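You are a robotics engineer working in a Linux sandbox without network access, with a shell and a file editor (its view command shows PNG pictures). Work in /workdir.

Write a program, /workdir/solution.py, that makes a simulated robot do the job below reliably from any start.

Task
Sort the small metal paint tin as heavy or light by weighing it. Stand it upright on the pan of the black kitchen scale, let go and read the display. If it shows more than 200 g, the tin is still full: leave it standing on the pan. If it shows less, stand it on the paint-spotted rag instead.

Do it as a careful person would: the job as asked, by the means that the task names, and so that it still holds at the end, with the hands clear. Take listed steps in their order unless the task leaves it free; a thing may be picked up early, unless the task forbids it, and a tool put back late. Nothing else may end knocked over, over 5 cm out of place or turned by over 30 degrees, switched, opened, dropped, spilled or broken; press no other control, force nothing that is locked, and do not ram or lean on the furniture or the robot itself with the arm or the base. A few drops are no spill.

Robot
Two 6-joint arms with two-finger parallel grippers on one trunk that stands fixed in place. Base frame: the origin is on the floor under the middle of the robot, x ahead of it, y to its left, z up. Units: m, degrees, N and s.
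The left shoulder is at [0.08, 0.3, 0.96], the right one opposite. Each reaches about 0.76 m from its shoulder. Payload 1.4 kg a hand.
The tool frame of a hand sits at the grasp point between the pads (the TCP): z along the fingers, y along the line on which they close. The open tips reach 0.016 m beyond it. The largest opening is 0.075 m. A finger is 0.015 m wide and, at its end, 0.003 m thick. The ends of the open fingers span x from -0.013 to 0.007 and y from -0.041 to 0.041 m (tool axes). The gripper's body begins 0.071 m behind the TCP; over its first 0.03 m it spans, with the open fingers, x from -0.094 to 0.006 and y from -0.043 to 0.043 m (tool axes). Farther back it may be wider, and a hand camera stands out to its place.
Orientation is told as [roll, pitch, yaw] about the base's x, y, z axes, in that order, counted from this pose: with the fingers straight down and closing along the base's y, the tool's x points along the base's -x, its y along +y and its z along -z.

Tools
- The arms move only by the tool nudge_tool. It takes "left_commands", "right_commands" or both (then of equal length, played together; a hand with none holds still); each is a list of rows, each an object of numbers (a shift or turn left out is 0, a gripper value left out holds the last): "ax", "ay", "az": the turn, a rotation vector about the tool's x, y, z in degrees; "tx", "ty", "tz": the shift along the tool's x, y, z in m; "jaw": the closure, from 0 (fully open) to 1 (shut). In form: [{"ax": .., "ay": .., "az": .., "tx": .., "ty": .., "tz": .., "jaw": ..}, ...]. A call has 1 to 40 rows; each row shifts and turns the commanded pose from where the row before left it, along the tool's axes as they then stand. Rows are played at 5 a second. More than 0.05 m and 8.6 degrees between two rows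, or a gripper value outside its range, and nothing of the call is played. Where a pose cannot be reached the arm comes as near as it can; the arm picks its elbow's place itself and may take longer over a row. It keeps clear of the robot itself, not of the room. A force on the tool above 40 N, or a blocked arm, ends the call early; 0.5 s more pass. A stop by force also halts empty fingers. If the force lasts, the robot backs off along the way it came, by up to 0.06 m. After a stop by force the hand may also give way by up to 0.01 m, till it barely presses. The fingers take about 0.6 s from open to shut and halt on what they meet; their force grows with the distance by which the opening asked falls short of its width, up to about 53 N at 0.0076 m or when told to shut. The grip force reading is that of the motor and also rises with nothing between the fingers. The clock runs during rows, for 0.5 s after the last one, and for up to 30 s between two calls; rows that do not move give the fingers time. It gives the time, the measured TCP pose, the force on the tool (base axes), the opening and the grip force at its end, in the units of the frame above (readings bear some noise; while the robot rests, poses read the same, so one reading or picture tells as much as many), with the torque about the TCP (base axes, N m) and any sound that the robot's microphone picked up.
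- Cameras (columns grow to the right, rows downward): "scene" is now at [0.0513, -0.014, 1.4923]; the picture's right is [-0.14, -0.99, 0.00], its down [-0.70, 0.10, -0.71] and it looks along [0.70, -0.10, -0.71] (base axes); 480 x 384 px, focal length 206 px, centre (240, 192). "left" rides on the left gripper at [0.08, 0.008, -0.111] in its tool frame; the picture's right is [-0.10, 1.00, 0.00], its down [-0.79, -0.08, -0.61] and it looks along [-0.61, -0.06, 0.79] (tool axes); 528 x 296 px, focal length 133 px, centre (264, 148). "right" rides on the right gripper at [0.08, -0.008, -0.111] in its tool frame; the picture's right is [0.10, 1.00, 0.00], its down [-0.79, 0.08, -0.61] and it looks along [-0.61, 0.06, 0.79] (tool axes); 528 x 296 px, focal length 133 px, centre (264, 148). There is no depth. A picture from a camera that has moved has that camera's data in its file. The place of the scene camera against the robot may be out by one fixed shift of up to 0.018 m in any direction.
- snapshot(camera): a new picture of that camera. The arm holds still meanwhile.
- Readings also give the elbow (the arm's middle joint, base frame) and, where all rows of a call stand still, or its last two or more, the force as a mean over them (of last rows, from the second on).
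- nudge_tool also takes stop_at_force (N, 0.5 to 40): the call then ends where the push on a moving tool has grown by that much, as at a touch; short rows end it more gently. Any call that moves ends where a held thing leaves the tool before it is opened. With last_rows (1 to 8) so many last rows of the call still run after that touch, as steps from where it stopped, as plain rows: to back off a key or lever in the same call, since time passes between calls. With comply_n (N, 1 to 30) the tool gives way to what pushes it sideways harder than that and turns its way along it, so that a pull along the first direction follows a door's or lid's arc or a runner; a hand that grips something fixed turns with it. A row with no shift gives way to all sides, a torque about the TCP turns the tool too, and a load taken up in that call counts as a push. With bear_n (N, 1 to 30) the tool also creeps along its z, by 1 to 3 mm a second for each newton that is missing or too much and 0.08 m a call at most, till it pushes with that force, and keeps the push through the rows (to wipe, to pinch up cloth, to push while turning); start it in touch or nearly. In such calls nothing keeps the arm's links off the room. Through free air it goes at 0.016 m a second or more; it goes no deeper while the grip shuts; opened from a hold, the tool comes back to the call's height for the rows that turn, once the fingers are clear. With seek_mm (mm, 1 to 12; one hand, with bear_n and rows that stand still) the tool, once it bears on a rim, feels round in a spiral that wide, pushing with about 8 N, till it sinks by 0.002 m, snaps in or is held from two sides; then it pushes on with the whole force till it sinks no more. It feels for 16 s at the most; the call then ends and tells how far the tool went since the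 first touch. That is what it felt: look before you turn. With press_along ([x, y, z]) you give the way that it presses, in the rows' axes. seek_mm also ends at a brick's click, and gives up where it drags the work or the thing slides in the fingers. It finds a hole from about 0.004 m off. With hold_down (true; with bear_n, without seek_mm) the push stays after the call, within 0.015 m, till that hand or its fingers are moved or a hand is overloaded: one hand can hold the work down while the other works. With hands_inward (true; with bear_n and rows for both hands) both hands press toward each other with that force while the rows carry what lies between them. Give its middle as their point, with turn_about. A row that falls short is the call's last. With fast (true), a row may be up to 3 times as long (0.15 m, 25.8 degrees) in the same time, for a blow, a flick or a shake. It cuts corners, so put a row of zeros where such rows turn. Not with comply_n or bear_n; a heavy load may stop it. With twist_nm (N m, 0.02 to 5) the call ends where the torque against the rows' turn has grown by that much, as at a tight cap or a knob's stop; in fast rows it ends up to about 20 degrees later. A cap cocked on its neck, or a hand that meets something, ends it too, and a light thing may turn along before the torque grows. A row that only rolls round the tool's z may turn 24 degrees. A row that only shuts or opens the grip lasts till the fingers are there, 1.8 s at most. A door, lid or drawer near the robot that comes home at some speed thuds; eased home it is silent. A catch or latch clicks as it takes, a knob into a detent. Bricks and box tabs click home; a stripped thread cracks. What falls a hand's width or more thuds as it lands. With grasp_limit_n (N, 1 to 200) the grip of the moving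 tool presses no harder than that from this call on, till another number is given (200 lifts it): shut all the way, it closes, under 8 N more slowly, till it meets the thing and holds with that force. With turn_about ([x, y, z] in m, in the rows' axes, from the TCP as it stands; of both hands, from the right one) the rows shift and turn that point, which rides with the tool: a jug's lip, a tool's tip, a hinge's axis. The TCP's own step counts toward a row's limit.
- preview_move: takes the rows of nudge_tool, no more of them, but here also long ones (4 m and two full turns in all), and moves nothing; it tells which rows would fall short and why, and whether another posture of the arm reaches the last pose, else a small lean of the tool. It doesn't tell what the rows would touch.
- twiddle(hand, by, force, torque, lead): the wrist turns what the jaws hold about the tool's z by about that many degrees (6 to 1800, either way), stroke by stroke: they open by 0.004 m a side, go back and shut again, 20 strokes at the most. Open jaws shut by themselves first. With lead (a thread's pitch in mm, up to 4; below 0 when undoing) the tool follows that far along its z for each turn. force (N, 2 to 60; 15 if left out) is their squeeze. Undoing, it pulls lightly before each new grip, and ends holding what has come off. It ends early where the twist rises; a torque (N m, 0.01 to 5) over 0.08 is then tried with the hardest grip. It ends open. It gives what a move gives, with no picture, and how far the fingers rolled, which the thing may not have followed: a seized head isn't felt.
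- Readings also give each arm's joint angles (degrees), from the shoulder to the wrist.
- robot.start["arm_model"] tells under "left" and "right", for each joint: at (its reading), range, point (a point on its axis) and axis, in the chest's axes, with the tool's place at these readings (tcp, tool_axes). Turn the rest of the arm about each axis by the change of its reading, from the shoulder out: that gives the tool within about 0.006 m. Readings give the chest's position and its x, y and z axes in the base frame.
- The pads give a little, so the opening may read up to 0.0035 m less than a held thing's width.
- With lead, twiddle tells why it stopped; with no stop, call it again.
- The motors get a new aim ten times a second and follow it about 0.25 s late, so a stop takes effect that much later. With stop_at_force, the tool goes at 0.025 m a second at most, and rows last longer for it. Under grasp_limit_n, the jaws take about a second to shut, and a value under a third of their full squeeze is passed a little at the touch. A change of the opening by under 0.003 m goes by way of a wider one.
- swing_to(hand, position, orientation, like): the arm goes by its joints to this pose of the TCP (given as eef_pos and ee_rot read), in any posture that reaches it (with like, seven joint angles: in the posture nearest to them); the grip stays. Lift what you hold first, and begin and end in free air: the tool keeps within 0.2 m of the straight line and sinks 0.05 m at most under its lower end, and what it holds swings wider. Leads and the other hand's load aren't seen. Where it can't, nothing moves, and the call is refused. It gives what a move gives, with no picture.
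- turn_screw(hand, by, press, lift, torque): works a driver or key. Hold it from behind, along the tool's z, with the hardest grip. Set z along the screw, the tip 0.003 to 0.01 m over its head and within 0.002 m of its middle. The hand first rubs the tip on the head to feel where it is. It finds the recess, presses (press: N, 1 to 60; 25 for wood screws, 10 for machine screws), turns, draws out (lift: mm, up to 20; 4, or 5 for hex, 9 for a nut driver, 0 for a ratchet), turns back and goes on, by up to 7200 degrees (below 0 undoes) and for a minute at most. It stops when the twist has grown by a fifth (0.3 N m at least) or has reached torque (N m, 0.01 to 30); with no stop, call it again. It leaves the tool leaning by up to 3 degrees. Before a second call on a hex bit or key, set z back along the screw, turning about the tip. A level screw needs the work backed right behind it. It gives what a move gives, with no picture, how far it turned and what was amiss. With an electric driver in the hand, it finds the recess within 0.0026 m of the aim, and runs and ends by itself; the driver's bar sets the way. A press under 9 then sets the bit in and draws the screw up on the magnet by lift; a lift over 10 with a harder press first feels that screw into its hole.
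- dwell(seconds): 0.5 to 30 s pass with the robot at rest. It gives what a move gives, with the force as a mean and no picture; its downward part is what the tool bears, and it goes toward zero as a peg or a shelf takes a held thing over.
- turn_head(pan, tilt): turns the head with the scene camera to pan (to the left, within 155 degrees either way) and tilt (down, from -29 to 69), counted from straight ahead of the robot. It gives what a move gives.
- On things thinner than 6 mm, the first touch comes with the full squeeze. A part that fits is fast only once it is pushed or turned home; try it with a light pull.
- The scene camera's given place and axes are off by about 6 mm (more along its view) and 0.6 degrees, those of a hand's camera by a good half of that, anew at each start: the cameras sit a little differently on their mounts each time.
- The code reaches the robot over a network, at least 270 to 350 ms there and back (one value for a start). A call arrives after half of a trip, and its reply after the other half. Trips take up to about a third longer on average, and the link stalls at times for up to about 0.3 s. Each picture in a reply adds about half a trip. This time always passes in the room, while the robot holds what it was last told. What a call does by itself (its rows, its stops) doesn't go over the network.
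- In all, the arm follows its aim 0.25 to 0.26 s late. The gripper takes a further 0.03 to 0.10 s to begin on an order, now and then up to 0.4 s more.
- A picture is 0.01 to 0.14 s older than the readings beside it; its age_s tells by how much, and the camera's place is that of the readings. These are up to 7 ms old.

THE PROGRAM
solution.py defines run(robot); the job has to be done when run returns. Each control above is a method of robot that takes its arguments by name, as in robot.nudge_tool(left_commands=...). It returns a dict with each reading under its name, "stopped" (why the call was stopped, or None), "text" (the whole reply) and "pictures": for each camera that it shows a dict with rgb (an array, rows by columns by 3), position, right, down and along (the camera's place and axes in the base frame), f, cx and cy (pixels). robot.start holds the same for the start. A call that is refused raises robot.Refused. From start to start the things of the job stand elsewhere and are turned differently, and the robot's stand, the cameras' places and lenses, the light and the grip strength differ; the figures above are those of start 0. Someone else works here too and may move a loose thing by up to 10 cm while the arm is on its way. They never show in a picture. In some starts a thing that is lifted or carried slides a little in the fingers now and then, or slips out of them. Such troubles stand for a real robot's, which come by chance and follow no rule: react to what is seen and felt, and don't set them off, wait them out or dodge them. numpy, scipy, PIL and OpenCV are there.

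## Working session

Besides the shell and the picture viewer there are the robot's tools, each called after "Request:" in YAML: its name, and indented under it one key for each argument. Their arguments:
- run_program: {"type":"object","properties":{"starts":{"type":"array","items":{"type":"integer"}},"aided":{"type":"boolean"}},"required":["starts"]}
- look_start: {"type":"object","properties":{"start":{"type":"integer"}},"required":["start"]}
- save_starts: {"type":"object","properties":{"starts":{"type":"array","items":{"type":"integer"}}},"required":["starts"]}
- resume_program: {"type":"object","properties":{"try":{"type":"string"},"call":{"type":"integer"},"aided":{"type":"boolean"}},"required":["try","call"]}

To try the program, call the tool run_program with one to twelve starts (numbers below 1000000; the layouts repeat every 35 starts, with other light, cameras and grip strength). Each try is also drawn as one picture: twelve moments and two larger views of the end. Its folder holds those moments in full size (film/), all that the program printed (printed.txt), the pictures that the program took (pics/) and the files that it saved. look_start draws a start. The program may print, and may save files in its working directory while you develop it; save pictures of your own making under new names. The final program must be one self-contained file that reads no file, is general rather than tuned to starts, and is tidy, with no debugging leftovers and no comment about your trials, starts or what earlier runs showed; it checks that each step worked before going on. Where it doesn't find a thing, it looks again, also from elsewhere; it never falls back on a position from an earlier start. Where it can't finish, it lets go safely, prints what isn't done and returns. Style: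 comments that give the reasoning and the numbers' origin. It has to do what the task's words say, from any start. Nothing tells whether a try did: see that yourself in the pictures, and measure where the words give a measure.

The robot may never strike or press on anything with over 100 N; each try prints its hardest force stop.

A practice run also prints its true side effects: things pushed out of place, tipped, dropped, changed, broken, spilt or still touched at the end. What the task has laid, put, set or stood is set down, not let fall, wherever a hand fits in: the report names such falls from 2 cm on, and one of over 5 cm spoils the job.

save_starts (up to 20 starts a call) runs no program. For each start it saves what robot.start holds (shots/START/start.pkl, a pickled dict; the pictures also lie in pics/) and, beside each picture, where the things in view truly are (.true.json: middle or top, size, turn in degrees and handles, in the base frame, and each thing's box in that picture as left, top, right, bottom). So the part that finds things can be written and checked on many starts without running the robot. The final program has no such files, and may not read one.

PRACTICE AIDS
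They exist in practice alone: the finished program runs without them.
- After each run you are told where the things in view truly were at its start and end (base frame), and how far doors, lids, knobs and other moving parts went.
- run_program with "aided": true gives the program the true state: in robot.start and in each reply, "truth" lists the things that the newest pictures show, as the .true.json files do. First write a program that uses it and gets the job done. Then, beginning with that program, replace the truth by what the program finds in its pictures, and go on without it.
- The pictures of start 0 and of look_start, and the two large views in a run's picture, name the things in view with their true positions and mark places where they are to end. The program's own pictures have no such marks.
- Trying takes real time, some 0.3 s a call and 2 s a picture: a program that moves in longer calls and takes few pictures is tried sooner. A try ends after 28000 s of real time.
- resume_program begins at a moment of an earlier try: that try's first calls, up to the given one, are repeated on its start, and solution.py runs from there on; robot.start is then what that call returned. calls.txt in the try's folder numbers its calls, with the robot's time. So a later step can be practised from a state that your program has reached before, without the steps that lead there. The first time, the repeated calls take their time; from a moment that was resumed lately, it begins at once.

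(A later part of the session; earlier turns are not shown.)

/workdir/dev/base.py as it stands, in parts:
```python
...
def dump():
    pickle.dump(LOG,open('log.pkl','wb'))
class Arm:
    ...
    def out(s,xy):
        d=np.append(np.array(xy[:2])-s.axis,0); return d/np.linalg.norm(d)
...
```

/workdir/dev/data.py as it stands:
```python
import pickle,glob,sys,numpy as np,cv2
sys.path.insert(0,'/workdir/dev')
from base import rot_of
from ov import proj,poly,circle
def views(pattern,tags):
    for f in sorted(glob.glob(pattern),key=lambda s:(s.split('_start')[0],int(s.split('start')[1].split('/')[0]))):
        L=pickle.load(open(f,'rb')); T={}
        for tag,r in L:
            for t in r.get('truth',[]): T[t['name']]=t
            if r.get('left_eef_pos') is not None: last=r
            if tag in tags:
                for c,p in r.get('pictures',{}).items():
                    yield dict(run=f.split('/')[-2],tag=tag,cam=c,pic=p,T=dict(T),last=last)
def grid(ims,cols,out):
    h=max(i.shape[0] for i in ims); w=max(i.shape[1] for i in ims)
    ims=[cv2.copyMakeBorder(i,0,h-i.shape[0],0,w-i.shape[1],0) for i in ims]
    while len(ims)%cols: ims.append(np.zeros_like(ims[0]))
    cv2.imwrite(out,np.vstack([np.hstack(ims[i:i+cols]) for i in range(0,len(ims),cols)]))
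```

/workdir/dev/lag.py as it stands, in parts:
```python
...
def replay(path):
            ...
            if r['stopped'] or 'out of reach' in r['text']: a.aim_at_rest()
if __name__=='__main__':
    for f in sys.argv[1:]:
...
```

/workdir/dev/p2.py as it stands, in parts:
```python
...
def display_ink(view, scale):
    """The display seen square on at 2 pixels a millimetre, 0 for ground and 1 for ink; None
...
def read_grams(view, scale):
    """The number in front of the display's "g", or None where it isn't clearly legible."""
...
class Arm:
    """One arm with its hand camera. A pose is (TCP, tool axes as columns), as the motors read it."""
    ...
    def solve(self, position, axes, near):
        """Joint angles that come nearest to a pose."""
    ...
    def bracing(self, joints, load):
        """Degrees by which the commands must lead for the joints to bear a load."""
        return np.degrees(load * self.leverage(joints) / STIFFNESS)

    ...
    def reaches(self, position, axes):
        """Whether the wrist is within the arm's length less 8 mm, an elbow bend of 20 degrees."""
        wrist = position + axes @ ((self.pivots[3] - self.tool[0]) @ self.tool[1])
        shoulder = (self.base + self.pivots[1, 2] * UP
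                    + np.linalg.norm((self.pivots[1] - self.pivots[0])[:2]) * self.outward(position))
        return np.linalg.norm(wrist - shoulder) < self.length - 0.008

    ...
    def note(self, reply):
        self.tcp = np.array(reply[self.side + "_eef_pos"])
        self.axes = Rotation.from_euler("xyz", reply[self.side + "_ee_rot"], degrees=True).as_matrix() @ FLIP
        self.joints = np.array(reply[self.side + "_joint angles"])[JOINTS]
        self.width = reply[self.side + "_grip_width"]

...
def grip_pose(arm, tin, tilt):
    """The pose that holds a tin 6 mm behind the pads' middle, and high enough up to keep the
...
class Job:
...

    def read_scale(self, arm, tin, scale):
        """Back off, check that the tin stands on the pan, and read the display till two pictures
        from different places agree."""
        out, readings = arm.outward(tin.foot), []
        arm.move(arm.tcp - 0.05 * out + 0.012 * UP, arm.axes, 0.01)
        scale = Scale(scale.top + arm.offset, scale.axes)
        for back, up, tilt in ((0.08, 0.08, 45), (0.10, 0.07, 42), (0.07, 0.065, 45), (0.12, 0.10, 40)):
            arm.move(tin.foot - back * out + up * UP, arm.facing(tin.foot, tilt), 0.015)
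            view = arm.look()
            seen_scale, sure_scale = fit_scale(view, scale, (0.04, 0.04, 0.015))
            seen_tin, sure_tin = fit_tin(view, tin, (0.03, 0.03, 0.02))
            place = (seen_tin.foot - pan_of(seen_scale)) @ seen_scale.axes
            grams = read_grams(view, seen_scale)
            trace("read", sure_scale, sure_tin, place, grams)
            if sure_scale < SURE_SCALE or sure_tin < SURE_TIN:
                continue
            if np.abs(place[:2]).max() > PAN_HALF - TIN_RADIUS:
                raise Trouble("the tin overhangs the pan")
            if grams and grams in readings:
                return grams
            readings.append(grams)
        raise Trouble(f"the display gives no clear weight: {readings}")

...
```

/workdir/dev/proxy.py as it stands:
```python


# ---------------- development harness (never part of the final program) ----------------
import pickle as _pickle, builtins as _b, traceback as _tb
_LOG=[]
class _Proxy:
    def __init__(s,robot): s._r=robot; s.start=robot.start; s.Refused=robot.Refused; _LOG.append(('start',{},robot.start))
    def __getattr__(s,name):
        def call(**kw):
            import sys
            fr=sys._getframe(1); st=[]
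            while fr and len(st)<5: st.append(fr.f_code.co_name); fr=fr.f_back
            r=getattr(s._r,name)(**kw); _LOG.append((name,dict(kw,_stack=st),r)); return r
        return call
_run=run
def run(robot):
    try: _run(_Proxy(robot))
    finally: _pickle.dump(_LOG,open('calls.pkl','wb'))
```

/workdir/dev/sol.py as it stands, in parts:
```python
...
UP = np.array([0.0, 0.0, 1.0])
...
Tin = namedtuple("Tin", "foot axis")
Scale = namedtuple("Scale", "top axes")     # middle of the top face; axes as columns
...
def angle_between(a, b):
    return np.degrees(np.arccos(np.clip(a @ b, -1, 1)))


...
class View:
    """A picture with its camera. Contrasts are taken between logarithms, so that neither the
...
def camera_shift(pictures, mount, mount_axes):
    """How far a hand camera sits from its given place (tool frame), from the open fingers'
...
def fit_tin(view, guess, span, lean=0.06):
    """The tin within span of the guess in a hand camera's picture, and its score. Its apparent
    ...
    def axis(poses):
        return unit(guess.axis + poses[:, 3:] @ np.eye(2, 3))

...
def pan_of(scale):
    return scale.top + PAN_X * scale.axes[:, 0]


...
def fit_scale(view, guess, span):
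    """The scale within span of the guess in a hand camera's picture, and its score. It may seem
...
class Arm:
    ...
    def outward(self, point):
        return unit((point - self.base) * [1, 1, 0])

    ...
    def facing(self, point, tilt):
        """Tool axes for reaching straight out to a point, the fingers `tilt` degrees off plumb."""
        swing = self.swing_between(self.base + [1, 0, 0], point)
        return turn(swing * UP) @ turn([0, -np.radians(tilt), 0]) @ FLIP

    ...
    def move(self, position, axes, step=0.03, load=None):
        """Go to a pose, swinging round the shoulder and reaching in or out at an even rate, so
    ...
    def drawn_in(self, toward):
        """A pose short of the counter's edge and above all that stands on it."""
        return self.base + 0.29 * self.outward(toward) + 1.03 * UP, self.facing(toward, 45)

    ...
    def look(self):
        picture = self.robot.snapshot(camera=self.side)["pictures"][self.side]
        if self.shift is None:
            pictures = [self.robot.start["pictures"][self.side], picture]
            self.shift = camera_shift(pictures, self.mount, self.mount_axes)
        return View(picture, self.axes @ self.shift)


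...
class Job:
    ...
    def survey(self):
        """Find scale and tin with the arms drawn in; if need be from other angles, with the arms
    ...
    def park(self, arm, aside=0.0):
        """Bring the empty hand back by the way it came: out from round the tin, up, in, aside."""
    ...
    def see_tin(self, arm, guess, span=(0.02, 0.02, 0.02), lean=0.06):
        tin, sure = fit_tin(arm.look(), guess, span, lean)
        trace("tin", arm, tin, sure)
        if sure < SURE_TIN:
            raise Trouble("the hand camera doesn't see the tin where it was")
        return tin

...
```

View /workdir/view/a.png

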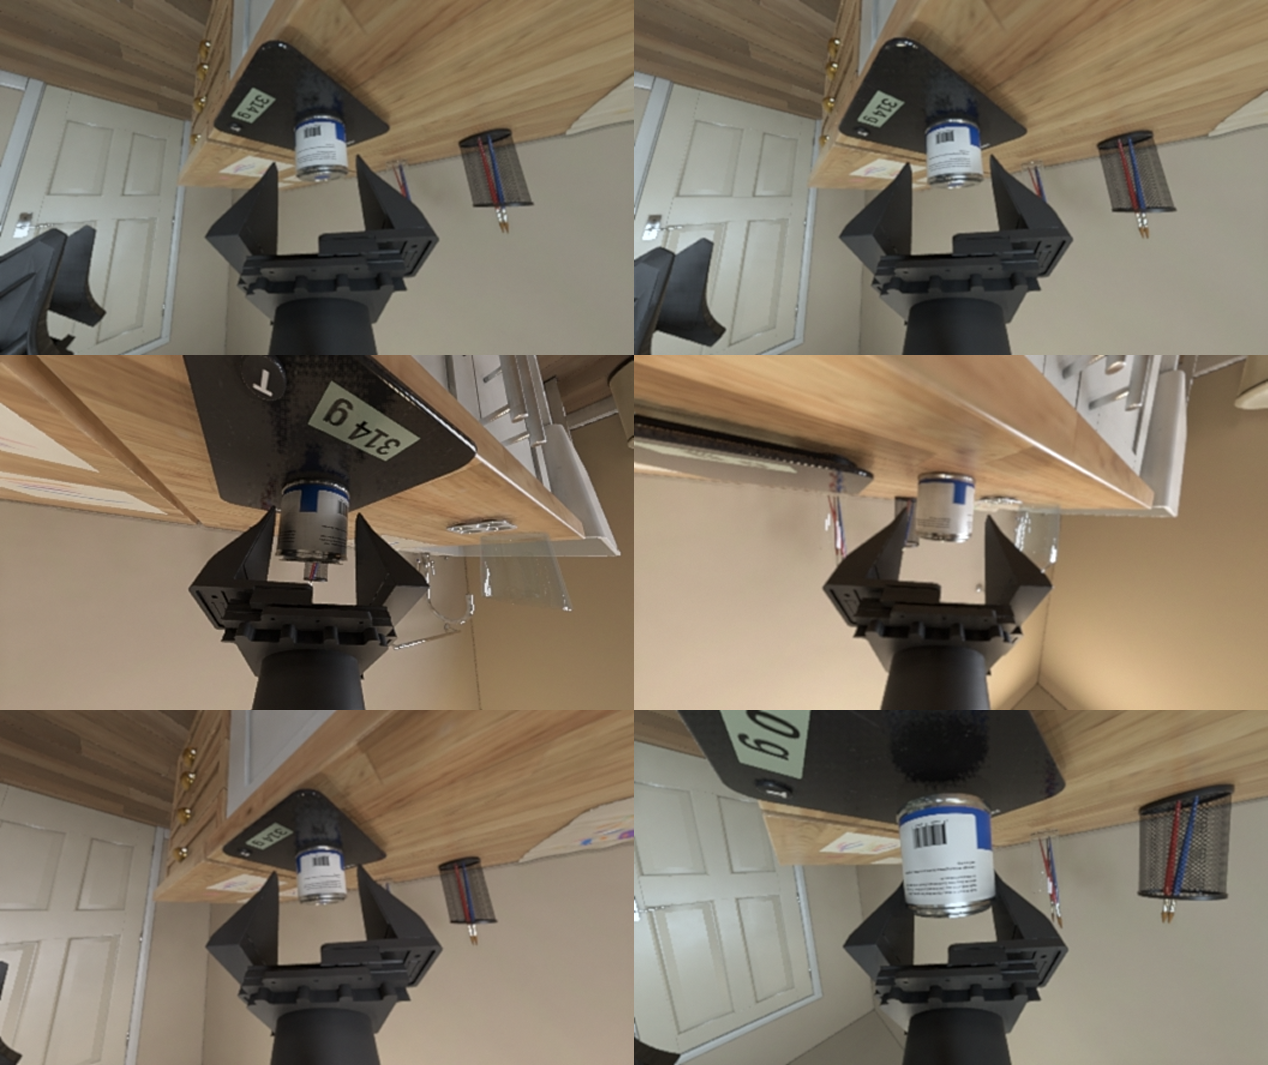

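View /workdir/runs/012_start3/film.png

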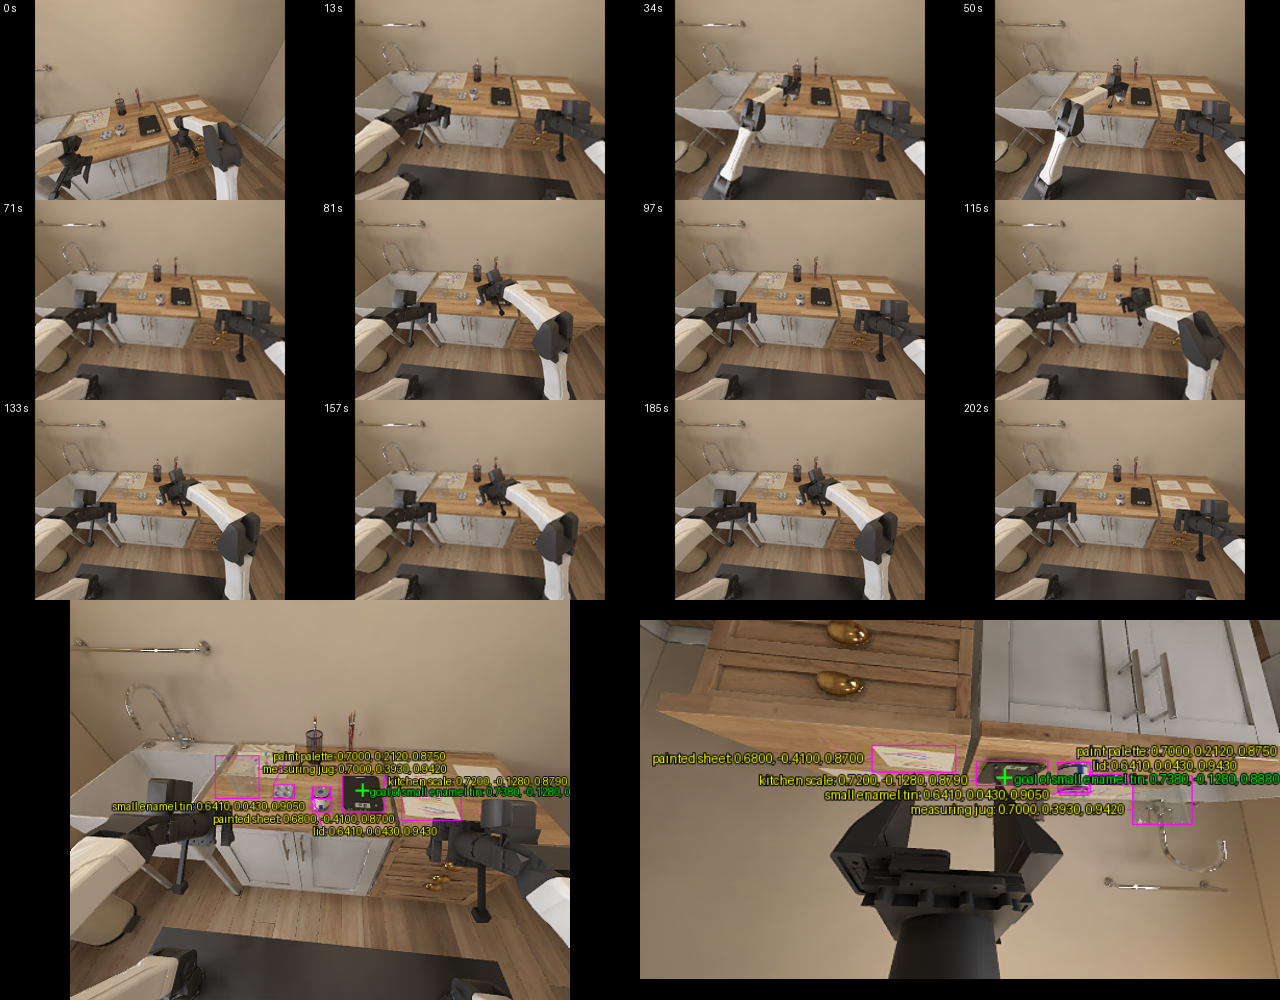

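```bash
cd /workdir && python dev/lag.py runs/012_start3 | head -24; python - <<'E'
import pickle
L=pickle.load(open('/workdir/runs/012_start3/calls.pkl','rb'))
for i in range(19,34):
    n,kw,r=L[i]
    if n=='nudge_tool': print(i,r['left_wrist_force'],r['left_grip_width'],r['left_gripper_force'],r['stopped'],r['text'][:100].replace('\n',' '))
E
```

```text
runs/012_start3
 9 line_   dc [  2.34   9.02  16.76 -40.63   1.98] dq [  2.31   9.36  15.1  -38.73   1.67] lag [ 0.21  0.57  0.61 -0.96  0.36] ez 7 0.1
11 line_   dc [ -0.66   8.1  -14.91   6.66  -1.49] dq [ -0.38   7.88 -13.71   5.09  -0.83] lag [-0.07  0.79 -0.59  0.61 -0.31] ez 6 -1.3
13 line_   dc [-0.22  0.   -0.    0.    0.  ] dq [-0.22  0.04 -0.38  0.44 -0.22] lag [-0.07  0.75 -0.21  0.17 -0.09] ez 7 -0.6
15 line_   dc [ 0.36  0.6  -0.   -1.16  0.73] dq [ 0.15  0.72  0.01 -0.63  0.19] lag [ 0.15  0.63 -0.23 -0.36  0.44] ez 4 0.2
17 take    dc [ -0.     8.92 -16.74   8.37   0.  ] dq [  0.03   8.74 -16.39   7.46   0.14] lag [ 0.11  0.82 -0.57  0.55  0.3 ] ez 7 -1.1
19 take  H dc [-0. -0.  0.  0. -0.] dq [ 0.01  0.07 -0.15  0.08 -0.07] lag [ 0.1   0.75 -0.42  0.47  0.38] ez 7 1.3
23 bring H dc [-0.    1.72 -0.   -1.   -0.  ] dq [ 0.04  0.66  0.68 -0.84  0.31] lag [ 0.04  0.06 -1.72 -2.83  0.11] ez -22 -1.5
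25 bring H dc [  6.72 -11.51  19.51  -7.47  -0.53] dq [ 6.72 -9.09 18.93 -7.43 -0.35] lag [ 0.04 -2.36 -1.15 -2.87 -0.07] ez -44 -2.8
26 bring H dc [-0.26 -1.03 -1.2  -0.96  0.34] dq [-0.18 -1.23 -0.08 -0.91  0.15] lag [-0.04 -2.17 -2.27 -2.93  0.12] ez -51 -6.5
27 bring H dc [ 0.26  2.39 -1.12 -0.02 -0.34] dq [ 0.14  0.68 -1.62 -0.36 -0.26] lag [ 0.08 -0.46 -1.77 -2.59  0.04] ez -28 -5.2
30 set_d H dc [ 0.    1.82  7.9  -6.82  0.  ] dq [-0.    1.39  5.84 -6.82 -0.06] lag [ 0.08 -0.03  0.29 -2.59  0.1 ] ez -7 2.0
31 set_d H dc [-0.    0.33  1.06 -1.14  0.14] dq [-0.    0.1   0.83 -2.13  0.17] lag [ 0.09  0.2   0.52 -1.59  0.07] ez 1 2.5
32 set_d H dc [-0.    0.53  1.   -1.12 -0.3 ] dq [ 0.03 -0.    0.96 -2.05  0.03] lag [ 0.05  0.74  0.56 -0.66 -0.26] ez 10 3.4
33 set_d H dc [-0.05 -0.74 -0.56  0.66  0.26] dq [-0.02 -0.1   0.01  0.08 -0.  ] lag [ 0.02  0.1  -0.01 -0.08  0.  ] ez 1 0.7
34 set_d   dc [ 0. -0.  0. -0.  0.] dq [-0.01 -0.01  0.02 -0.01 -0.01] lag [ 0.03  0.11 -0.03 -0.08  0.01] ez 1 0.6
44 line_   dc [ -1.02   4.88  23.78 -43.49  -0.66] dq [ -1.04   4.81  22.6  -42.32  -0.9 ] lag [-0.16  0.91  0.35 -0.69 -0.  ] ez 10 1.4
55 line_   dc [ -0.53   6.54  23.14 -44.53  -1.17] dq [ -0.56   7.03  21.54 -43.28  -0.91] lag [-0.24  0.72  0.29 -0.44 -0.32] ez 8 1.3
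66 line_   dc [ -0.25   7.57  21.7  -44.11  -0.95] dq [ -0.2    7.86  20.13 -43.01  -0.64] lag [-0.11  0.84  0.15 -0.12 -0.05] ez 9 2.0
77 line_   dc [ -0.41   6.94  22.46 -44.24  -1.11] dq [ -0.43   7.32  20.49 -42.82  -0.75] lag [-0.16  0.65  0.48 -0.26 -0.34] ez 9 2.1
88 line_   dc [ -0.43   6.72  22.93 -44.49  -1.17] dq [ -0.47   6.75  21.63 -43.2   -1.27] lag [-0.12  0.77  0.47 -0.56  0.02] ez 10 1.8
19 [-3.1, 2.0, 1.3] 0.0706 60.3 None clock: 37.2 left_eef_pos: [0.7036, 0.0973, 0.9314] left_ee_rot: [2.0, -60.2, -19.2] left_wrist_force
21 [10.9, -4.2, 0.0] 0.0706 60.1 None clock: 40.7 left_eef_pos: [0.7009, 0.0979, 0.978] left_ee_rot: [2.2, -60.0, -19.5] left_wrist_force:
23 [-1.1, 0.9, -1.5] 0.0706 60.4 None clock: 42.7 left_eef_pos: [0.7018, 0.098, 0.968] left_ee_rot: [2.3, -59.5, -19.3] left_wrist_force: 
25 [5.3, -2.0, -2.8] 0.0699 55.6 None clock: 45.3 left_eef_pos: [0.642, 0.0374, 0.9494] left_ee_rot: [1.4, -57.1, -25.4] left_wrist_force:
26 [-6.6, 2.6, -6.5] 0.0699 56.0 None clock: 46.9 left_eef_pos: [0.6457, 0.0386, 0.9661] left_ee_rot: [1.9, -59.3, -25.6] left_wrist_force
27 [-10.0, 4.8, -5.2] 0.069 50.3 None clock: 48.2 left_eef_pos: [0.6503, 0.0339, 0.9722] left_ee_rot: [1.7, -60.6, -25.8] left_wrist_force
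30 [2.3, -0.7, 2.0] 0.069 50.0 None clock: 55.4 left_eef_pos: [0.6496, 0.0342, 0.9348] left_ee_rot: [1.9, -60.2, -26.1] left_wrist_force
31 [2.5, -1.3, 2.5] 0.069 50.2 None clock: 56.9 left_eef_pos: [0.6523, 0.0335, 0.9344] left_ee_rot: [2.0, -61.4, -26.0] left_wrist_force
32 [1.1, -0.5, 3.4] 0.069 50.3 None clock: 58.7 left_eef_pos: [0.654, 0.0324, 0.934] left_ee_rot: [2.1, -62.5, -26.1] left_wrist_force: 
33 [0.0, 0.0, 0.7] 0.069 49.7 None clock: 60.6 left_eef_pos: [0.6539, 0.0327, 0.9347] left_ee_rot: [2.2, -62.5, -26.2] left_wrist_force
```

```bash
cd /workdir && python - <<'E'
import pickle,sys,glob,numpy as np
sys.path.insert(0,'dev'); import sol as S
L=pickle.load(open('/workdir/runs/012_start3/calls.pkl','rb'))
print(L[21][2]['text']); print(L[21][1]); print(L[19][2]['left_joint angles'])
for f in glob.glob('runs/01[0-2]*/calls.pkl'):
    for i,(n,kw,r) in enumerate(pickle.load(open(f,'rb'))):
        if n=='nudge_tool' and ('reach' in r['text'] or r['stopped']): print(f,i,kw['_stack'][:4],r['stopped'],[l for l in r['text'].split('\n') if 'reach' in l])
class Rb: start=L[0][2]
a=S.Arm(Rb,'left'); print(a.length,a.limits[:,2])
for tilt in (45,54,60,63,66,69):
    row=[]
    for z in (0.87,0.888,0.911):
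        r=0.5
        while a.reaches(*S.grip_pose(a,S.Tin(np.array([0.06+r,0.3,z]),S.UP),tilt)): r+=0.0005
        row.append(round(r,4))
    p,ax=S.grip_pose(a,S.Tin(np.array([0.06+row[0],0.3,0.87]),S.UP),tilt)
    print(tilt,row,p[2]-0.87,a.solve(p,ax,a.joints).round(1))
E
```

```text
clock: 40.7
left_eef_pos: [0.7009, 0.0979, 0.978]
left_ee_rot: [2.2, -60.0, -19.5]
left_wrist_force: [10.9, -4.2, 0.0]
left_wrist_torque: [-0.07, 0.06, -0.05]
left_grip_width: 0.0706
left_gripper_force: 60.1
left_joint angles: [17.7, 54.4, 0.0, 44.3, 21.3, 90.7, -0.9]
left_elbow: [0.279, 0.2293, 1.116]
right_eef_pos: [0.3485, -0.3002, 1.0307]
right_ee_rot: [0.1, -45.4, -0.1]
right_wrist_force: [2.0, -0.4, 1.2]
right_wrist_torque: [0.02, 0.06, 0.02]
right_grip_width: 0.075
right_gripper_force: 0.1
right_joint angles: [-0.1, -27.4, 0.0, 122.8, 39.1, 89.9, 0.0]
right_elbow: [-0.0437, -0.3021, 1.1915]
left joints allow a turn about the tool's z of: [110.0, -120.0]
chest position: [0.0, 0.0, 0.96]
chest axes: [[1.0, 0.0, -0.0001], [0.0, 1.0, 0.0], [0.0001, 0.0, 1.0]]
head pan, tilt: [4.9, 45.1]
{'left_commands': [{'tx': -0.04520527032210194, 'ty': 0.0011089054864370262, 'tz': -0.01741673436933381, 'ax': -0.09925092476900632, 'ay': -5.196126388075146, 'az': -0.08957198899602395}, {'tx': -0.005991507954992463, 'ty': 0.00015963687174468366, 'tz': -0.003228821330980735, 'ax': 0.0019722781207315333, 'ay': 0.12357219941446594, 'az': 0.002350066306680311}, {'tx': -0.006933844000767945, 'ty': 0.00018401982381006907, 'tz': -0.0037058409459350943, 'ax': 0.00047566107348104346, 'ay': 0.029803202201526133, 'az': 0.000566803795960084}, {'tx': -0.0079940642599059, 'ty': 0.00021213147910061978, 'tz': -0.004278523100817387, 'ax': -0.0012319736071851946, 'ay': -0.07718736003984736, 'az': -0.0014679511585926354},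 {'tx': -0.0092182478641201, 'ty': 0.0002453480738102199, 'tz': -0.004980050277086877, 'ax': -0.0032298872805185644, 'ay': -0.20237841182062027, 'az': -0.0038487028141266704}, {}], '_stack': ['play', 'command', 'move', 'transfer', 'move_tin']}
[17.7, 55.1, 0.0, 53.7, 10.9, 90.7, -0.8]
runs/010_start4/calls.pkl 25 ['play', 'command', 'move', 'bring'] stopped in row 6 (right hand): the held thing left the tool; the commanded pose is now the measured one []
0.5162762850751786 [ 25.75677245 173.        ]
45 [0.638, 0.632, 0.623] 0.04575735931288072 [ 0.  62.2 33.9 38.9 90.   0. ]
54 [0.6745, 0.669, 0.6615] 0.04647328848624521 [ 0.  65.2 33.4 27.4 90.   0. ]
60 [0.6955, 0.691, 0.684] 0.04941216537712945 [ 0.  66.9 33.7 19.4 90.   0. ]
63 [0.704, 0.6995, 0.6925] 0.056469897389248014 [ 0.  67.2 33.7 16.1 90.   0. ]
66 [0.712, 0.708, 0.701] 0.06347152283546764 [ 0.  67.5 33.9 12.6 90.   0. ]
69 [0.72, 0.7155, 0.709] 0.07039785074711746 [ 0.  68.2 33.5  9.4 90.   0. ]
```

```bash
cd /workdir && python - <<'E'
import sys,glob,numpy as np
sys.path.insert(0,'dev'); import lag
for f in sorted(glob.glob('runs/01[12]_*')):
    for d in lag.replay(f):
        if d['stack'][3]=='transfer' and d['hold'] and d['stack'][2]=='move':
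            a=d['a']; print(f[5:],d['i'],a.side[0],'q',d['q'][1:4],'dc',d['dc'][1:4],'dq',d['dq'][1:4],'lag',d['lag'][1:4],'per N',a.bracing(d['q'],1)[1:4],d['r'][a.side+'_wrist_force'])
E
```

```text
011_start0 21 r q [ 58.93  35.36  36.02] dc [  0.43 -12.72   8.92] dq [  2.3  -12.37  11.86] lag [-0.93 -1.05 -2.48] per N [-0.45 -0.29 -0.89] [-4.6, -4.9, -4.8]
011_start15 23 l q [ 28.11  88.73   5.05] dc [-4.6  -6.55  6.51] dq [-1.9  -5.52  9.12] lag [-2.12 -1.4  -2.41] per N [-0.39 -0.31 -1.03] [1.0, -0.5, -5.2]
011_start4 25 r q [ 40.35  64.33  25.48] dc [-3.23 -8.28  6.78] dq [-0.54 -7.1   9.04] lag [-1.73 -1.98 -1.61] per N [-0.41 -0.29 -0.89] [1.3, 0.2, -6.6]
012_start1 31 l q [ 32.16  83.9    5.93] dc [-4.65 -6.34  6.13] dq [-2.01 -4.69  8.5 ] lag [-1.88 -2.24 -1.94] per N [-0.41 -0.31 -1.03] [-0.2, 0.9, -4.5]
012_start1 92 r q [ 34.08  74.93  26.99] dc [-2.42 -4.93  3.3 ] dq [-0.23 -3.68  4.91] lag [-1.69 -1.58 -1.17] per N [-0.38 -0.28 -0.78] [-1.6, -1.5, -5.4]
012_start10 19 l q [ 36.77  81.95   3.47] dc [-4.97 -5.84  6.04] dq [-2.08 -4.5   8.48] lag [-2.28 -1.61 -2.27] per N [-0.42 -0.3  -1.03] [-0.8, -0.2, -5.9]
012_start14 27 l q [ 51.93  55.22  15.14] dc [-3.58 -7.18  5.82] dq [-0.49 -6.39  9.27] lag [-2.32 -1.62 -2.7 ] per N [-0.46 -0.31 -1.03] [-0.6, 1.0, -5.2]
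012_start14 70 r q [ 47.04  53.51  32.54] dc [-0.83 -5.6   3.29] dq [ 0.84 -5.55  6.2 ] lag [-0.69 -1.02 -2.14] per N [-0.42 -0.28 -0.83] [-7.2, -2.9, -5.3]
012_start3 21 l q [ 54.42  44.21  21.35] dc [-2.55 -9.87  7.1 ] dq [-0.8  -9.25 10.25] lag [-1.   -1.04 -2.68] per N [-0.47 -0.31 -1.07] [10.9, -4.2, 0.0]
012_start9 25 l q [ 58.27  39.63  26.19] dc [ -0.47 -10.03   7.24] dq [  1.08 -10.32  10.63] lag [-0.43 -0.95 -2.49] per N [-0.47 -0.3  -1.  ] [-8.6, 3.7, -4.6]
012_start9 66 r q [ 45.21  60.79  22.  ] dc [-3.45 -7.84  6.5 ] dq [-0.54 -6.7   9.14] lag [-2.04 -1.92 -2.04] per N [-0.43 -0.3  -0.93] [-2.7, -1.7, -6.0]
```

```bash
cd /workdir && cat > dev/x1.py <<'E'

def run(robot):
    j=Job(robot); view,tin,scale=j.survey(); arm=j.arms[1]
    arm.move(*arm.drawn_in(tin.foot)); out=arm.outward(tin.foot)
    arm.move(tin.foot-0.13*out+0.15*UP,arm.facing(tin.foot,45))
    seen=j.see_tin(arm,tin,(0.13,0.13,0.035))
    for tilt,h0,h1 in ((66,0.075,0.02),(75,0.09,0.035),(35,0.035,-0.005)):
        axes=arm.facing(seen.foot,tilt)
        arm.move(seen.foot-0.08*out+0.11*UP,axes,0.015)
        for h in np.arange(h0,h1,-0.005):
            p=seen.foot-0.08*out+h*UP
            arm.move(p,axes,0.005)
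            t,s=fit_tin(arm.look(),seen,(0.02,0.02,0.02))
            lens=arm.tcp+arm.axes@(arm.mount+arm.shift)
            print(tilt,'h %.0f err %.1f tilt %.1f tcp %.1f lens %.1f | over foot tcp %.1f lens %.1f ax %.1f s %.2f'%(h*1e3,(arm.tcp[2]-p[2])*1e3,angle_between(arm.axes[:,2],-UP),(arm.tcp[2]-.87)*1e3,(lens[2]-.87)*1e3,(arm.tcp-t.foot)[2]*1e3,(lens-t.foot)[2]*1e3,np.degrees(t.axis@out),s))
            if arm.tcp[2]-p[2]>0.012: break
        arm.move(seen.foot-0.08*out+0.11*UP,axes,0.015)
    j.park(arm)
E
cat dev/sol.py dev/trace.py dev/x1.py dev/proxy.py > solution.py; python - <<'E'
import json,glob
for f in glob.glob('/workdir/shots/17/**/*.true.json',recursive=True):
    for t in json.load(open(f)):
        if t['name'] in('paint palette','measuring jug'): print(t)
E
```

```text
Traceback (most recent call last):
  File "<stdin>", line 4, in <module>
TypeError: string indices must be integers, not 'str'
```

Request:
run_program:
  starts: [2]
  aided: true

```text
start 2: the program crashed; ended at 82 s after 55 calls; force stops 0; side effects: none; picture: runs/013_start2/film.png
truly, at the start (base frame, m): small enamel tin middle [0.678, 0.141, 0.905], turned -156.0 degrees; kitchen scale pan top [0.637, -0.04, 0.888], turned -90.0 degrees; paint palette middle [0.599, 0.3, 0.875], turned 0.0 degrees; painted sheet middle [0.63, -0.36, 0.87], its own corners [[0.696, -0.47, 0.87], [0.711, -0.26, 0.871], [0.564, -0.25, 0.87], [0.549, -0.46, 0.87]], 100% lying open; kitchen scale tare button middle [0.533, -0.095, 0.889], slid to -0.0 (shut 0.0, open 0.002); measuring jug middle [0.599, 0.48, 0.942], turned 90.0 degrees; lid middle [0.678, 0.141, 0.943], turned -156.0 degrees; kitchen scale middle [0.619, -0.04, 0.879], turned -90.0 degrees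; top drawer middle [0.694, -0.52, 0.744], slid to 0.0 (shut 0.0, open 0.445); left cupboard door middle [0.509, 0.399, 0.491], turned to 0.0 degrees (shut 0.0, open 108.0)
truly, at the end (base frame, m): small enamel tin middle [0.678, 0.141, 0.905], turned -156.0 degrees; kitchen scale pan top [0.637, -0.04, 0.888], turned -90.0 degrees; lid middle [0.678, 0.141, 0.943], turned -156.0 degrees; paint palette middle [0.599, 0.3, 0.875], turned 0.0 degrees; kitchen scale middle [0.619, -0.04, 0.879], turned -90.0 degrees; brush pot middle [0.91, 0.15, 0.945], turned 0.0 degrees; measuring jug middle [0.599, 0.48, 0.942], turned 90.0 degrees; art brush middle [0.922, 0.155, 0.978], turned -2.0 degrees; art brush middle [0.922, 0.145, 0.978], turned 3.0 degrees; painted sheet middle [0.63, -0.36, 0.87], its own corners [[0.696, -0.47, 0.87], [0.711, -0.26, 0.871], [0.564, -0.25, 0.87], [0.549, -0.46, 0.87]], 100% lying open; jar of brushes middle [0.939, -0.042, 0.945], turned 0.0 degrees; paint rag middle [0.892, 0.421, 0.872], its own corners [[0.745, 0.271, 0.874], [1.041, 0.279, 0.875], [1.034, 0.568, 0.871], [0.745, 0.569, 0.871]], 99% lying open
truly, parts that move: kitchen scale tare button slides from 0 (shut) to 2 (open) mm: -0 at the start, -0 to -0 on the way, -0 at the end; top drawer slides from 0 (shut) to 445 (open) mm: 0 at the start, 0 to 0 on the way, 0 at the end; left cupboard door turns from 0 (shut) to 108 (open) degrees: 0 at the start, 0 to 0 on the way, 0 at the end
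x -3.4 s 3.81
66 h 35 err -1.8 tilt 65.9 tcp 52.0 lens 21.9 | over foot tcp 30.1 lens 0.0 ax -2.9 s 3.83
66 h 30 err -0.6 tilt 65.6 tcp 48.2 lens 18.8 | over foot tcp 25.4 lens -4.0 ax -4.0 s 3.69
66 h 25 err 3.2 tilt 65.7 tcp 47.0 lens 17.4 | over foot tcp 24.8 lens -4.9 ax -4.4 s 3.68
75 h 90 err -2.2 tilt 74.6 tcp 106.6 lens 57.3 | over foot tcp 84.6 lens 35.4 ax -1.1 s 3.99
75 h 85 err -1.0 tilt 75.2 tcp 102.8 lens 52.2 | over foot tcp 80.6 lens 30.1 ax -1.3 s 4.00
75 h 80 err -2.2 tilt 74.8 tcp 96.6 lens 46.9 | over foot tcp 74.2 lens 24.4 ax -1.6 s 4.10
75 h 75 err 0.1 tilt 75.1 tcp 93.9 lens 43.5 | over foot tcp 71.5 lens 21.1 ax -1.8 s 3.97
75 h 70 err -2.6 tilt 74.8 tcp 86.2 lens 36.5 | over foot tcp 63.4 lens 13.7 ax -2.9 s 4.17
75 h 65 err -2.4 tilt 74.8 tcp 81.4 lens 31.7 | over foot tcp 58.3 lens 8.6 ax -2.8 s 4.22
75 h 60 err -2.0 tilt 74.6 tcp 76.8 lens 27.5 | over foot tcp 53.8 lens 4.5 ax -2.6 s 3.95
75 h 55 err -0.3 tilt 74.8 tcp 73.5 lens 23.8 | over foot tcp 50.5 lens 0.8 ax -3.3 s 3.88
75 h 50 err 4.8 tilt 74.9 tcp 73.6 lens 23.7 | over foot tcp 51.8 lens 1.9 ax -2.0 s 3.86
75 h 45 err 8.6 tilt 74.9 tcp 72.4 lens 22.5 | over foot tcp 51.8 lens 1.8 ax -2.6 s 3.90
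75 h 40 err 15.7 tilt 75.7 tcp 74.5 lens 22.9 | over foot tcp 53.5 lens 1.9 ax -3.2 s 4.00
Traceback (most recent call last):
  File "solution.py", line 874, in run
    try: _run(_Proxy(robot))
         ~~~~^^^^^^^^^^^^^^^
  File "solution.py", line 856, in run
    arm.move(seen.foot-0.08*out+0.11*UP,axes,0.015)
    ~~~~~~~~^^^^^^^^^^^^^^^^^^^^^^^^^^^^^^^^^^^^^^^
  File "solution.py", line 530, in move
    self.command(path)
    ~~~~~~~~~~~~^^^^^^
  File "solution.py", line 506, in command
    self.play(rows + [{}])      # a still row lets the joints come to rest
    ~~~~~~~~~^^^^^^^^^^^^^
  File "solution.py", line 491, in play
    reply = self.robot.nudge_tool(**{self.side + "_commands": rows})
  File "solution.py", line 870, in call
    r=getattr(s._r,name)(**kw); _LOG.append((name,dict(kw,_stack=st),r)); return r
Refused: row 1 steps farther than a row can; nothing moved
```

```bash
cd /workdir && head -16 runs/013_start2/printed.txt; python - <<'E'
import pickle,sys,cv2,numpy as np
sys.path.insert(0,'dev')
from data import grid
L=pickle.load(open('runs/013_start2/calls.pkl','rb'))
sn=[i for i,(n,kw,r) in enumerate(L) if n=='snapshot' and kw['camera']=='left']
print(sn)
ims=[L[i][2]['pictures']['left']['rgb'][...,::-1] for i in (sn[2],sn[5],sn[8],sn[11],sn[17],sn[-1])]
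grid(ims,2,'view/a.png')
for n,kw,r in L:
    for t in r.get('truth') or []:
        if t['name'] in('paint palette','measuring jug','paint rag'): last={**locals().get('last',{}),t['name']:t}
print(last)
E
```

```text
66 h 75 err -0.6 tilt 65.7 tcp 93.2 lens 63.6 | over foot tcp 72.8 lens 43.2 ax -0.8 s 4.04
66 h 70 err -1.1 tilt 65.9 tcp 87.7 lens 57.6 | over foot tcp 67.2 lens 37.1 ax -0.8 s 4.01
66 h 65 err -0.5 tilt 66.0 tcp 83.3 lens 53.0 | over foot tcp 62.5 lens 32.2 ax -1.3 s 4.00
66 h 60 err -1.2 tilt 65.8 tcp 77.6 lens 47.8 | over foot tcp 56.2 lens 26.4 ax -2.0 s 3.99
66 h 55 err -0.3 tilt 65.9 tcp 73.5 lens 43.4 | over foot tcp 52.1 lens 22.0 ax -2.2 s 3.98
66 h 50 err 0.0 tilt 65.9 tcp 68.8 lens 38.7 | over foot tcp 47.3 lens 17.3 ax -2.1 s 3.94
66 h 45 err -0.7 tilt 66.4 tcp 63.1 lens 31.9 | over foot tcp 40.9 lens 9.7 ax -3.6 s 3.90
66 h 40 err -0.9 tilt 65.8 tcp 57.9 lens 28.1 | over foot tcp 35.8 lens 6.0 ax -3.4 s 3.81
66 h 35 err -1.8 tilt 65.9 tcp 52.0 lens 21.9 | over foot tcp 30.1 lens 0.0 ax -2.9 s 3.83
66 h 30 err -0.6 tilt 65.6 tcp 48.2 lens 18.8 | over foot tcp 25.4 lens -4.0 ax -4.0 s 3.69
66 h 25 err 3.2 tilt 65.7 tcp 47.0 lens 17.4 | over foot tcp 24.8 lens -4.9 ax -4.4 s 3.68
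75 h 90 err -2.2 tilt 74.6 tcp 106.6 lens 57.3 | over foot tcp 84.6 lens 35.4 ax -1.1 s 3.99
75 h 85 err -1.0 tilt 75.2 tcp 102.8 lens 52.2 | over foot tcp 80.6 lens 30.1 ax -1.3 s 4.00
75 h 80 err -2.2 tilt 74.8 tcp 96.6 lens 46.9 | over foot tcp 74.2 lens 24.4 ax -1.6 s 4.10
75 h 75 err 0.1 tilt 75.1 tcp 93.9 lens 43.5 | over foot tcp 71.5 lens 21.1 ax -1.8 s 3.97
75 h 70 err -2.6 tilt 74.8 tcp 86.2 lens 36.5 | over foot tcp 63.4 lens 13.7 ax -2.9 s 4.17
[7, 10, 12, 14, 16, 18, 20, 22, 24, 26, 28, 30, 34, 36, 38, 40, 42, 44, 46, 48, 50, 52, 54]
{'paint palette': {'name': 'paint palette', 'centre': [0.599, 0.3, 0.875], 'size': [0.08, 0.08, 0.011], 'yaw': 0.0, 'tilt': 0, 'foot_top_z': [0.87, 0.881]}, 'measuring jug': {'name': 'measuring jug', 'centre': [0.599, 0.48, 0.942], 'size': [0.173, 0.12, 0.145], 'yaw': 90.0, 'tilt': 0, 'foot_top_z': [0.87, 1.015], 'handles': [[0.599, 0.56, 0.95]]}, 'paint rag': {'name': 'paint rag', 'centre': [0.892, 0.421, 0.872], 'corners': [[1.034, 0.568, 0.871], [0.745, 0.569, 0.871], [0.745, 0.271, 0.874], [1.041, 0.279, 0.875]], 'top_z': 0.887, 'own_corners': [[0.745, 0.271, 0.874], [1.041, 0.279, 0.875], [1.034, 0.568, 0.871], [0.745, 0.569, 0.871]], 'lies_open': 0.99}}
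```

View /workdir/view/a.png

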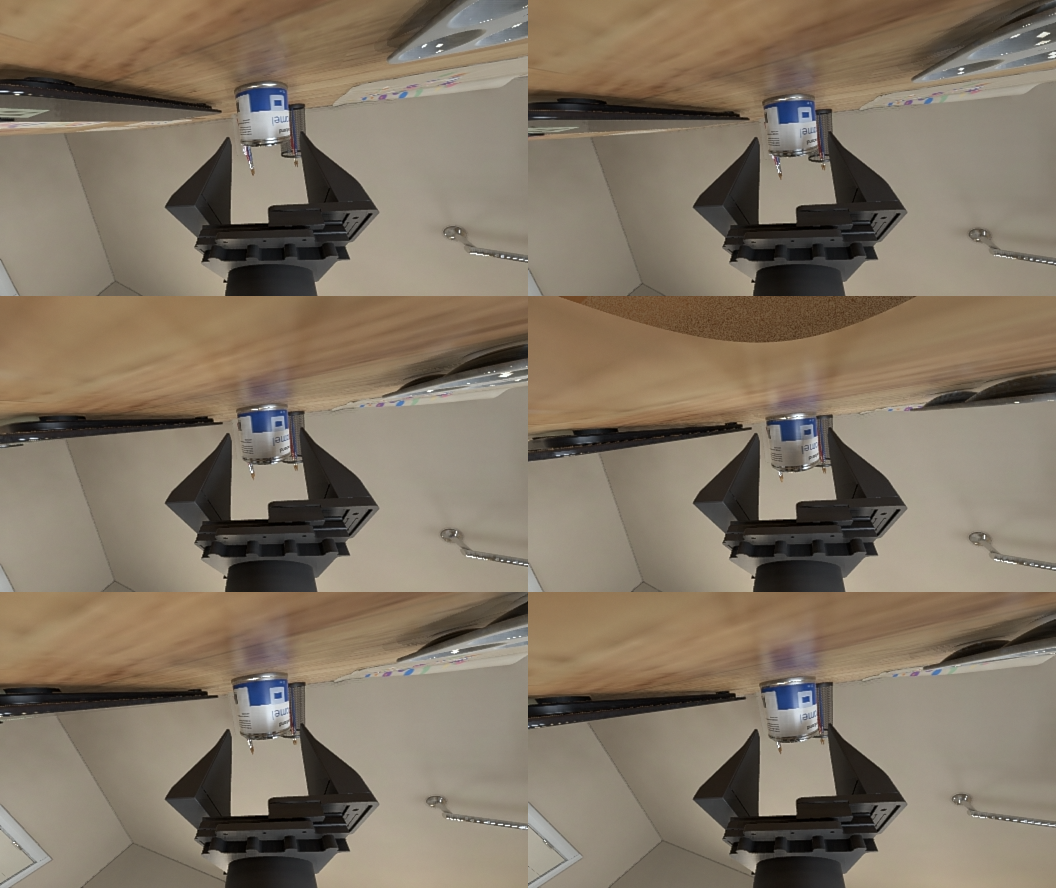

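```bash
cd /workdir && cat > dev/mk_reads.py <<'E'
# collects the reading pictures of earlier runs together with the scale fit
import pickle,sys,glob,numpy as np
sys.path.insert(0,'/workdir/dev'); import sol as S
from multiprocessing import Pool
def one(f):
    L=pickle.load(open(f,'rb')); out=[]
    class Rb: start=L[0][2]
    A={s:S.Arm(Rb,s) for s in('left','right')}; T={}
    for i,(n,kw,r) in enumerate(L):
        for t in r.get('truth') or []: T[t['name']]=t
        if r.get('left_eef_pos') is not None:
            for a in A.values(): a.note(r)
        if n=='snapshot' and kw['camera']!='scene':
            a=A[kw['camera']]; p=r['pictures'][a.side]
            if a.shift is None: a.shift=S.camera_shift([Rb.start['pictures'][a.side],p],a.mount,a.mount_axes)
            if 'read_scale' in kw['_stack']:
                v=S.View(p,a.axes@a.shift); top=np.array(T['kitchen scale pan']['top'])-[.018,0,-.008]
                sc,s=S.fit_scale(v,S.Scale(top,np.eye(3)),(0.04,0.04,0.02))
                tin,st=S.fit_tin(v,S.Tin(np.array(T['small enamel tin']['centre'])-[0,0,.027],S.UP),(0.03,0.03,0.02))
                out.append(dict(name=f.split('/')[1][1:].replace('_start','s')+':%d'%i,pic=p,shift=a.axes@a.shift,scale=tuple(sc),s=s,tin=tuple(tin),st=st,
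                    true=np.array(T['small enamel tin']['centre'])-T['kitchen scale pan']['top']))
    return out
if __name__=='__main__':
    R=sum(Pool(8).map(one,sorted(glob.glob('runs/0[1-9]*/calls.pkl'))),[]); pickle.dump(R,open('dev/reads.pkl','wb')); print(len(R))
E
nproc; time python dev/mk_reads.py; cat > dev/t13.py <<'E'
import pickle,sys,numpy as np,cv2
sys.path.insert(0,'/workdir/dev'); import sol as S
from data import grid
np.set_printoptions(precision=0,suppress=True)
ims=[]
for d in pickle.load(open('dev/reads.pkl','rb')):
    v=S.View(d['pic'],d['shift']); sc=S.Scale(*d['scale']); tin=S.Tin(*d['tin'])
    ink=S.display_ink(v,sc); g=S.read_grams(v,sc)
    n=sc.axes[:,2]; ray=tin.foot-v.eye; f=v.eye+ray*((sc.top-v.eye)@n)/(ray@n)
    print(d['name'],'%.2f'%d['s'],g,((tin.foot-S.pan_of(sc))@sc.axes-d['true'])[:2]*1e3,((f-S.pan_of(sc))@sc.axes-d['true'])[:2]*1e3)
    im=np.zeros((46,120),'u1') if ink is None else np.clip(ink*255,0,255).astype('u1')
    im=cv2.cvtColor(cv2.resize(im,None,fx=1.6,fy=1.6),cv2.COLOR_GRAY2BGR); im=cv2.copyMakeBorder(im,14,2,2,2,0,value=(60,0,0))
    cv2.putText(im,'%s %s'%(d['name'],g),(2,11),0,0.4,(0,255,255)); ims.append(im)
grid(ims,6,'view/a.png')
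E
python dev/t13.py
```

```text
2
28
10s0:37 0.90 314 [0. 1.] [-3. -0.]
10s0:39 0.89 314 [-1.  1.] [-4. -0.]
10s4:63 0.86 314 [-6.  2.] [3. 4.]
10s4:65 0.90 314 [-14.   2.] [-5.  4.]
10s7:36 0.89 314 [-11.  12.] [3. 3.]
10s7:38 0.90 314 [-8. 12.] [5. 4.]
11s0:36 0.92 314 [-1.  0.] [-5. -1.]
11s0:38 0.84 314 [-1. -1.] [-1. -1.]
11s15:37 0.88 314 [-4.  5.] [4. 2.]
11s15:39 0.78 None [-0.  9.] [18.  3.]
11s15:41 0.86 314 [1. 4.] [-4.  6.]
11s4:38 0.91 314 [-13.  -2.] [-3.  1.]
11s4:40 0.85 314 [-5.  0.] [10.  4.]
12s1:45 0.84 None [-11.  17.] [2. 6.]
12s1:47 0.76 None [-18.  28.] [13.  2.]
12s1:49 0.83 None [-9. 16.] [2. 5.]
12s1:51 0.83 None [-21.  27.] [12.  1.]
12s1:106 0.99 314 [-3. -1.] [2. 1.]
12s1:108 0.93 314 [-3. -0.] [3. 2.]
12s10:35 0.88 314 [ 1. -4.] [-7.  3.]
12s10:37 0.81 314 [-4.  2.] [-4.  2.]
12s10:39 0.89 314 [-7. 13.] [1. 7.]
12s14:42 0.81 314 [-15.  15.] [1. 3.]
12s14:44 0.75 None [-21.  22.] [7. 3.]
12s14:86 0.94 314 [-11.  -4.] [-3. -1.]
12s14:88 0.88 314 [-13.  -5.] [-3. -1.]
12s9:80 1.02 314 [-3. -0.] [2. 1.]
12s9:82 1.01 314 [-2.  0.] [-3. -0.]
real	0m29.171s
user	0m53.554s
sys	0m0.923s
```

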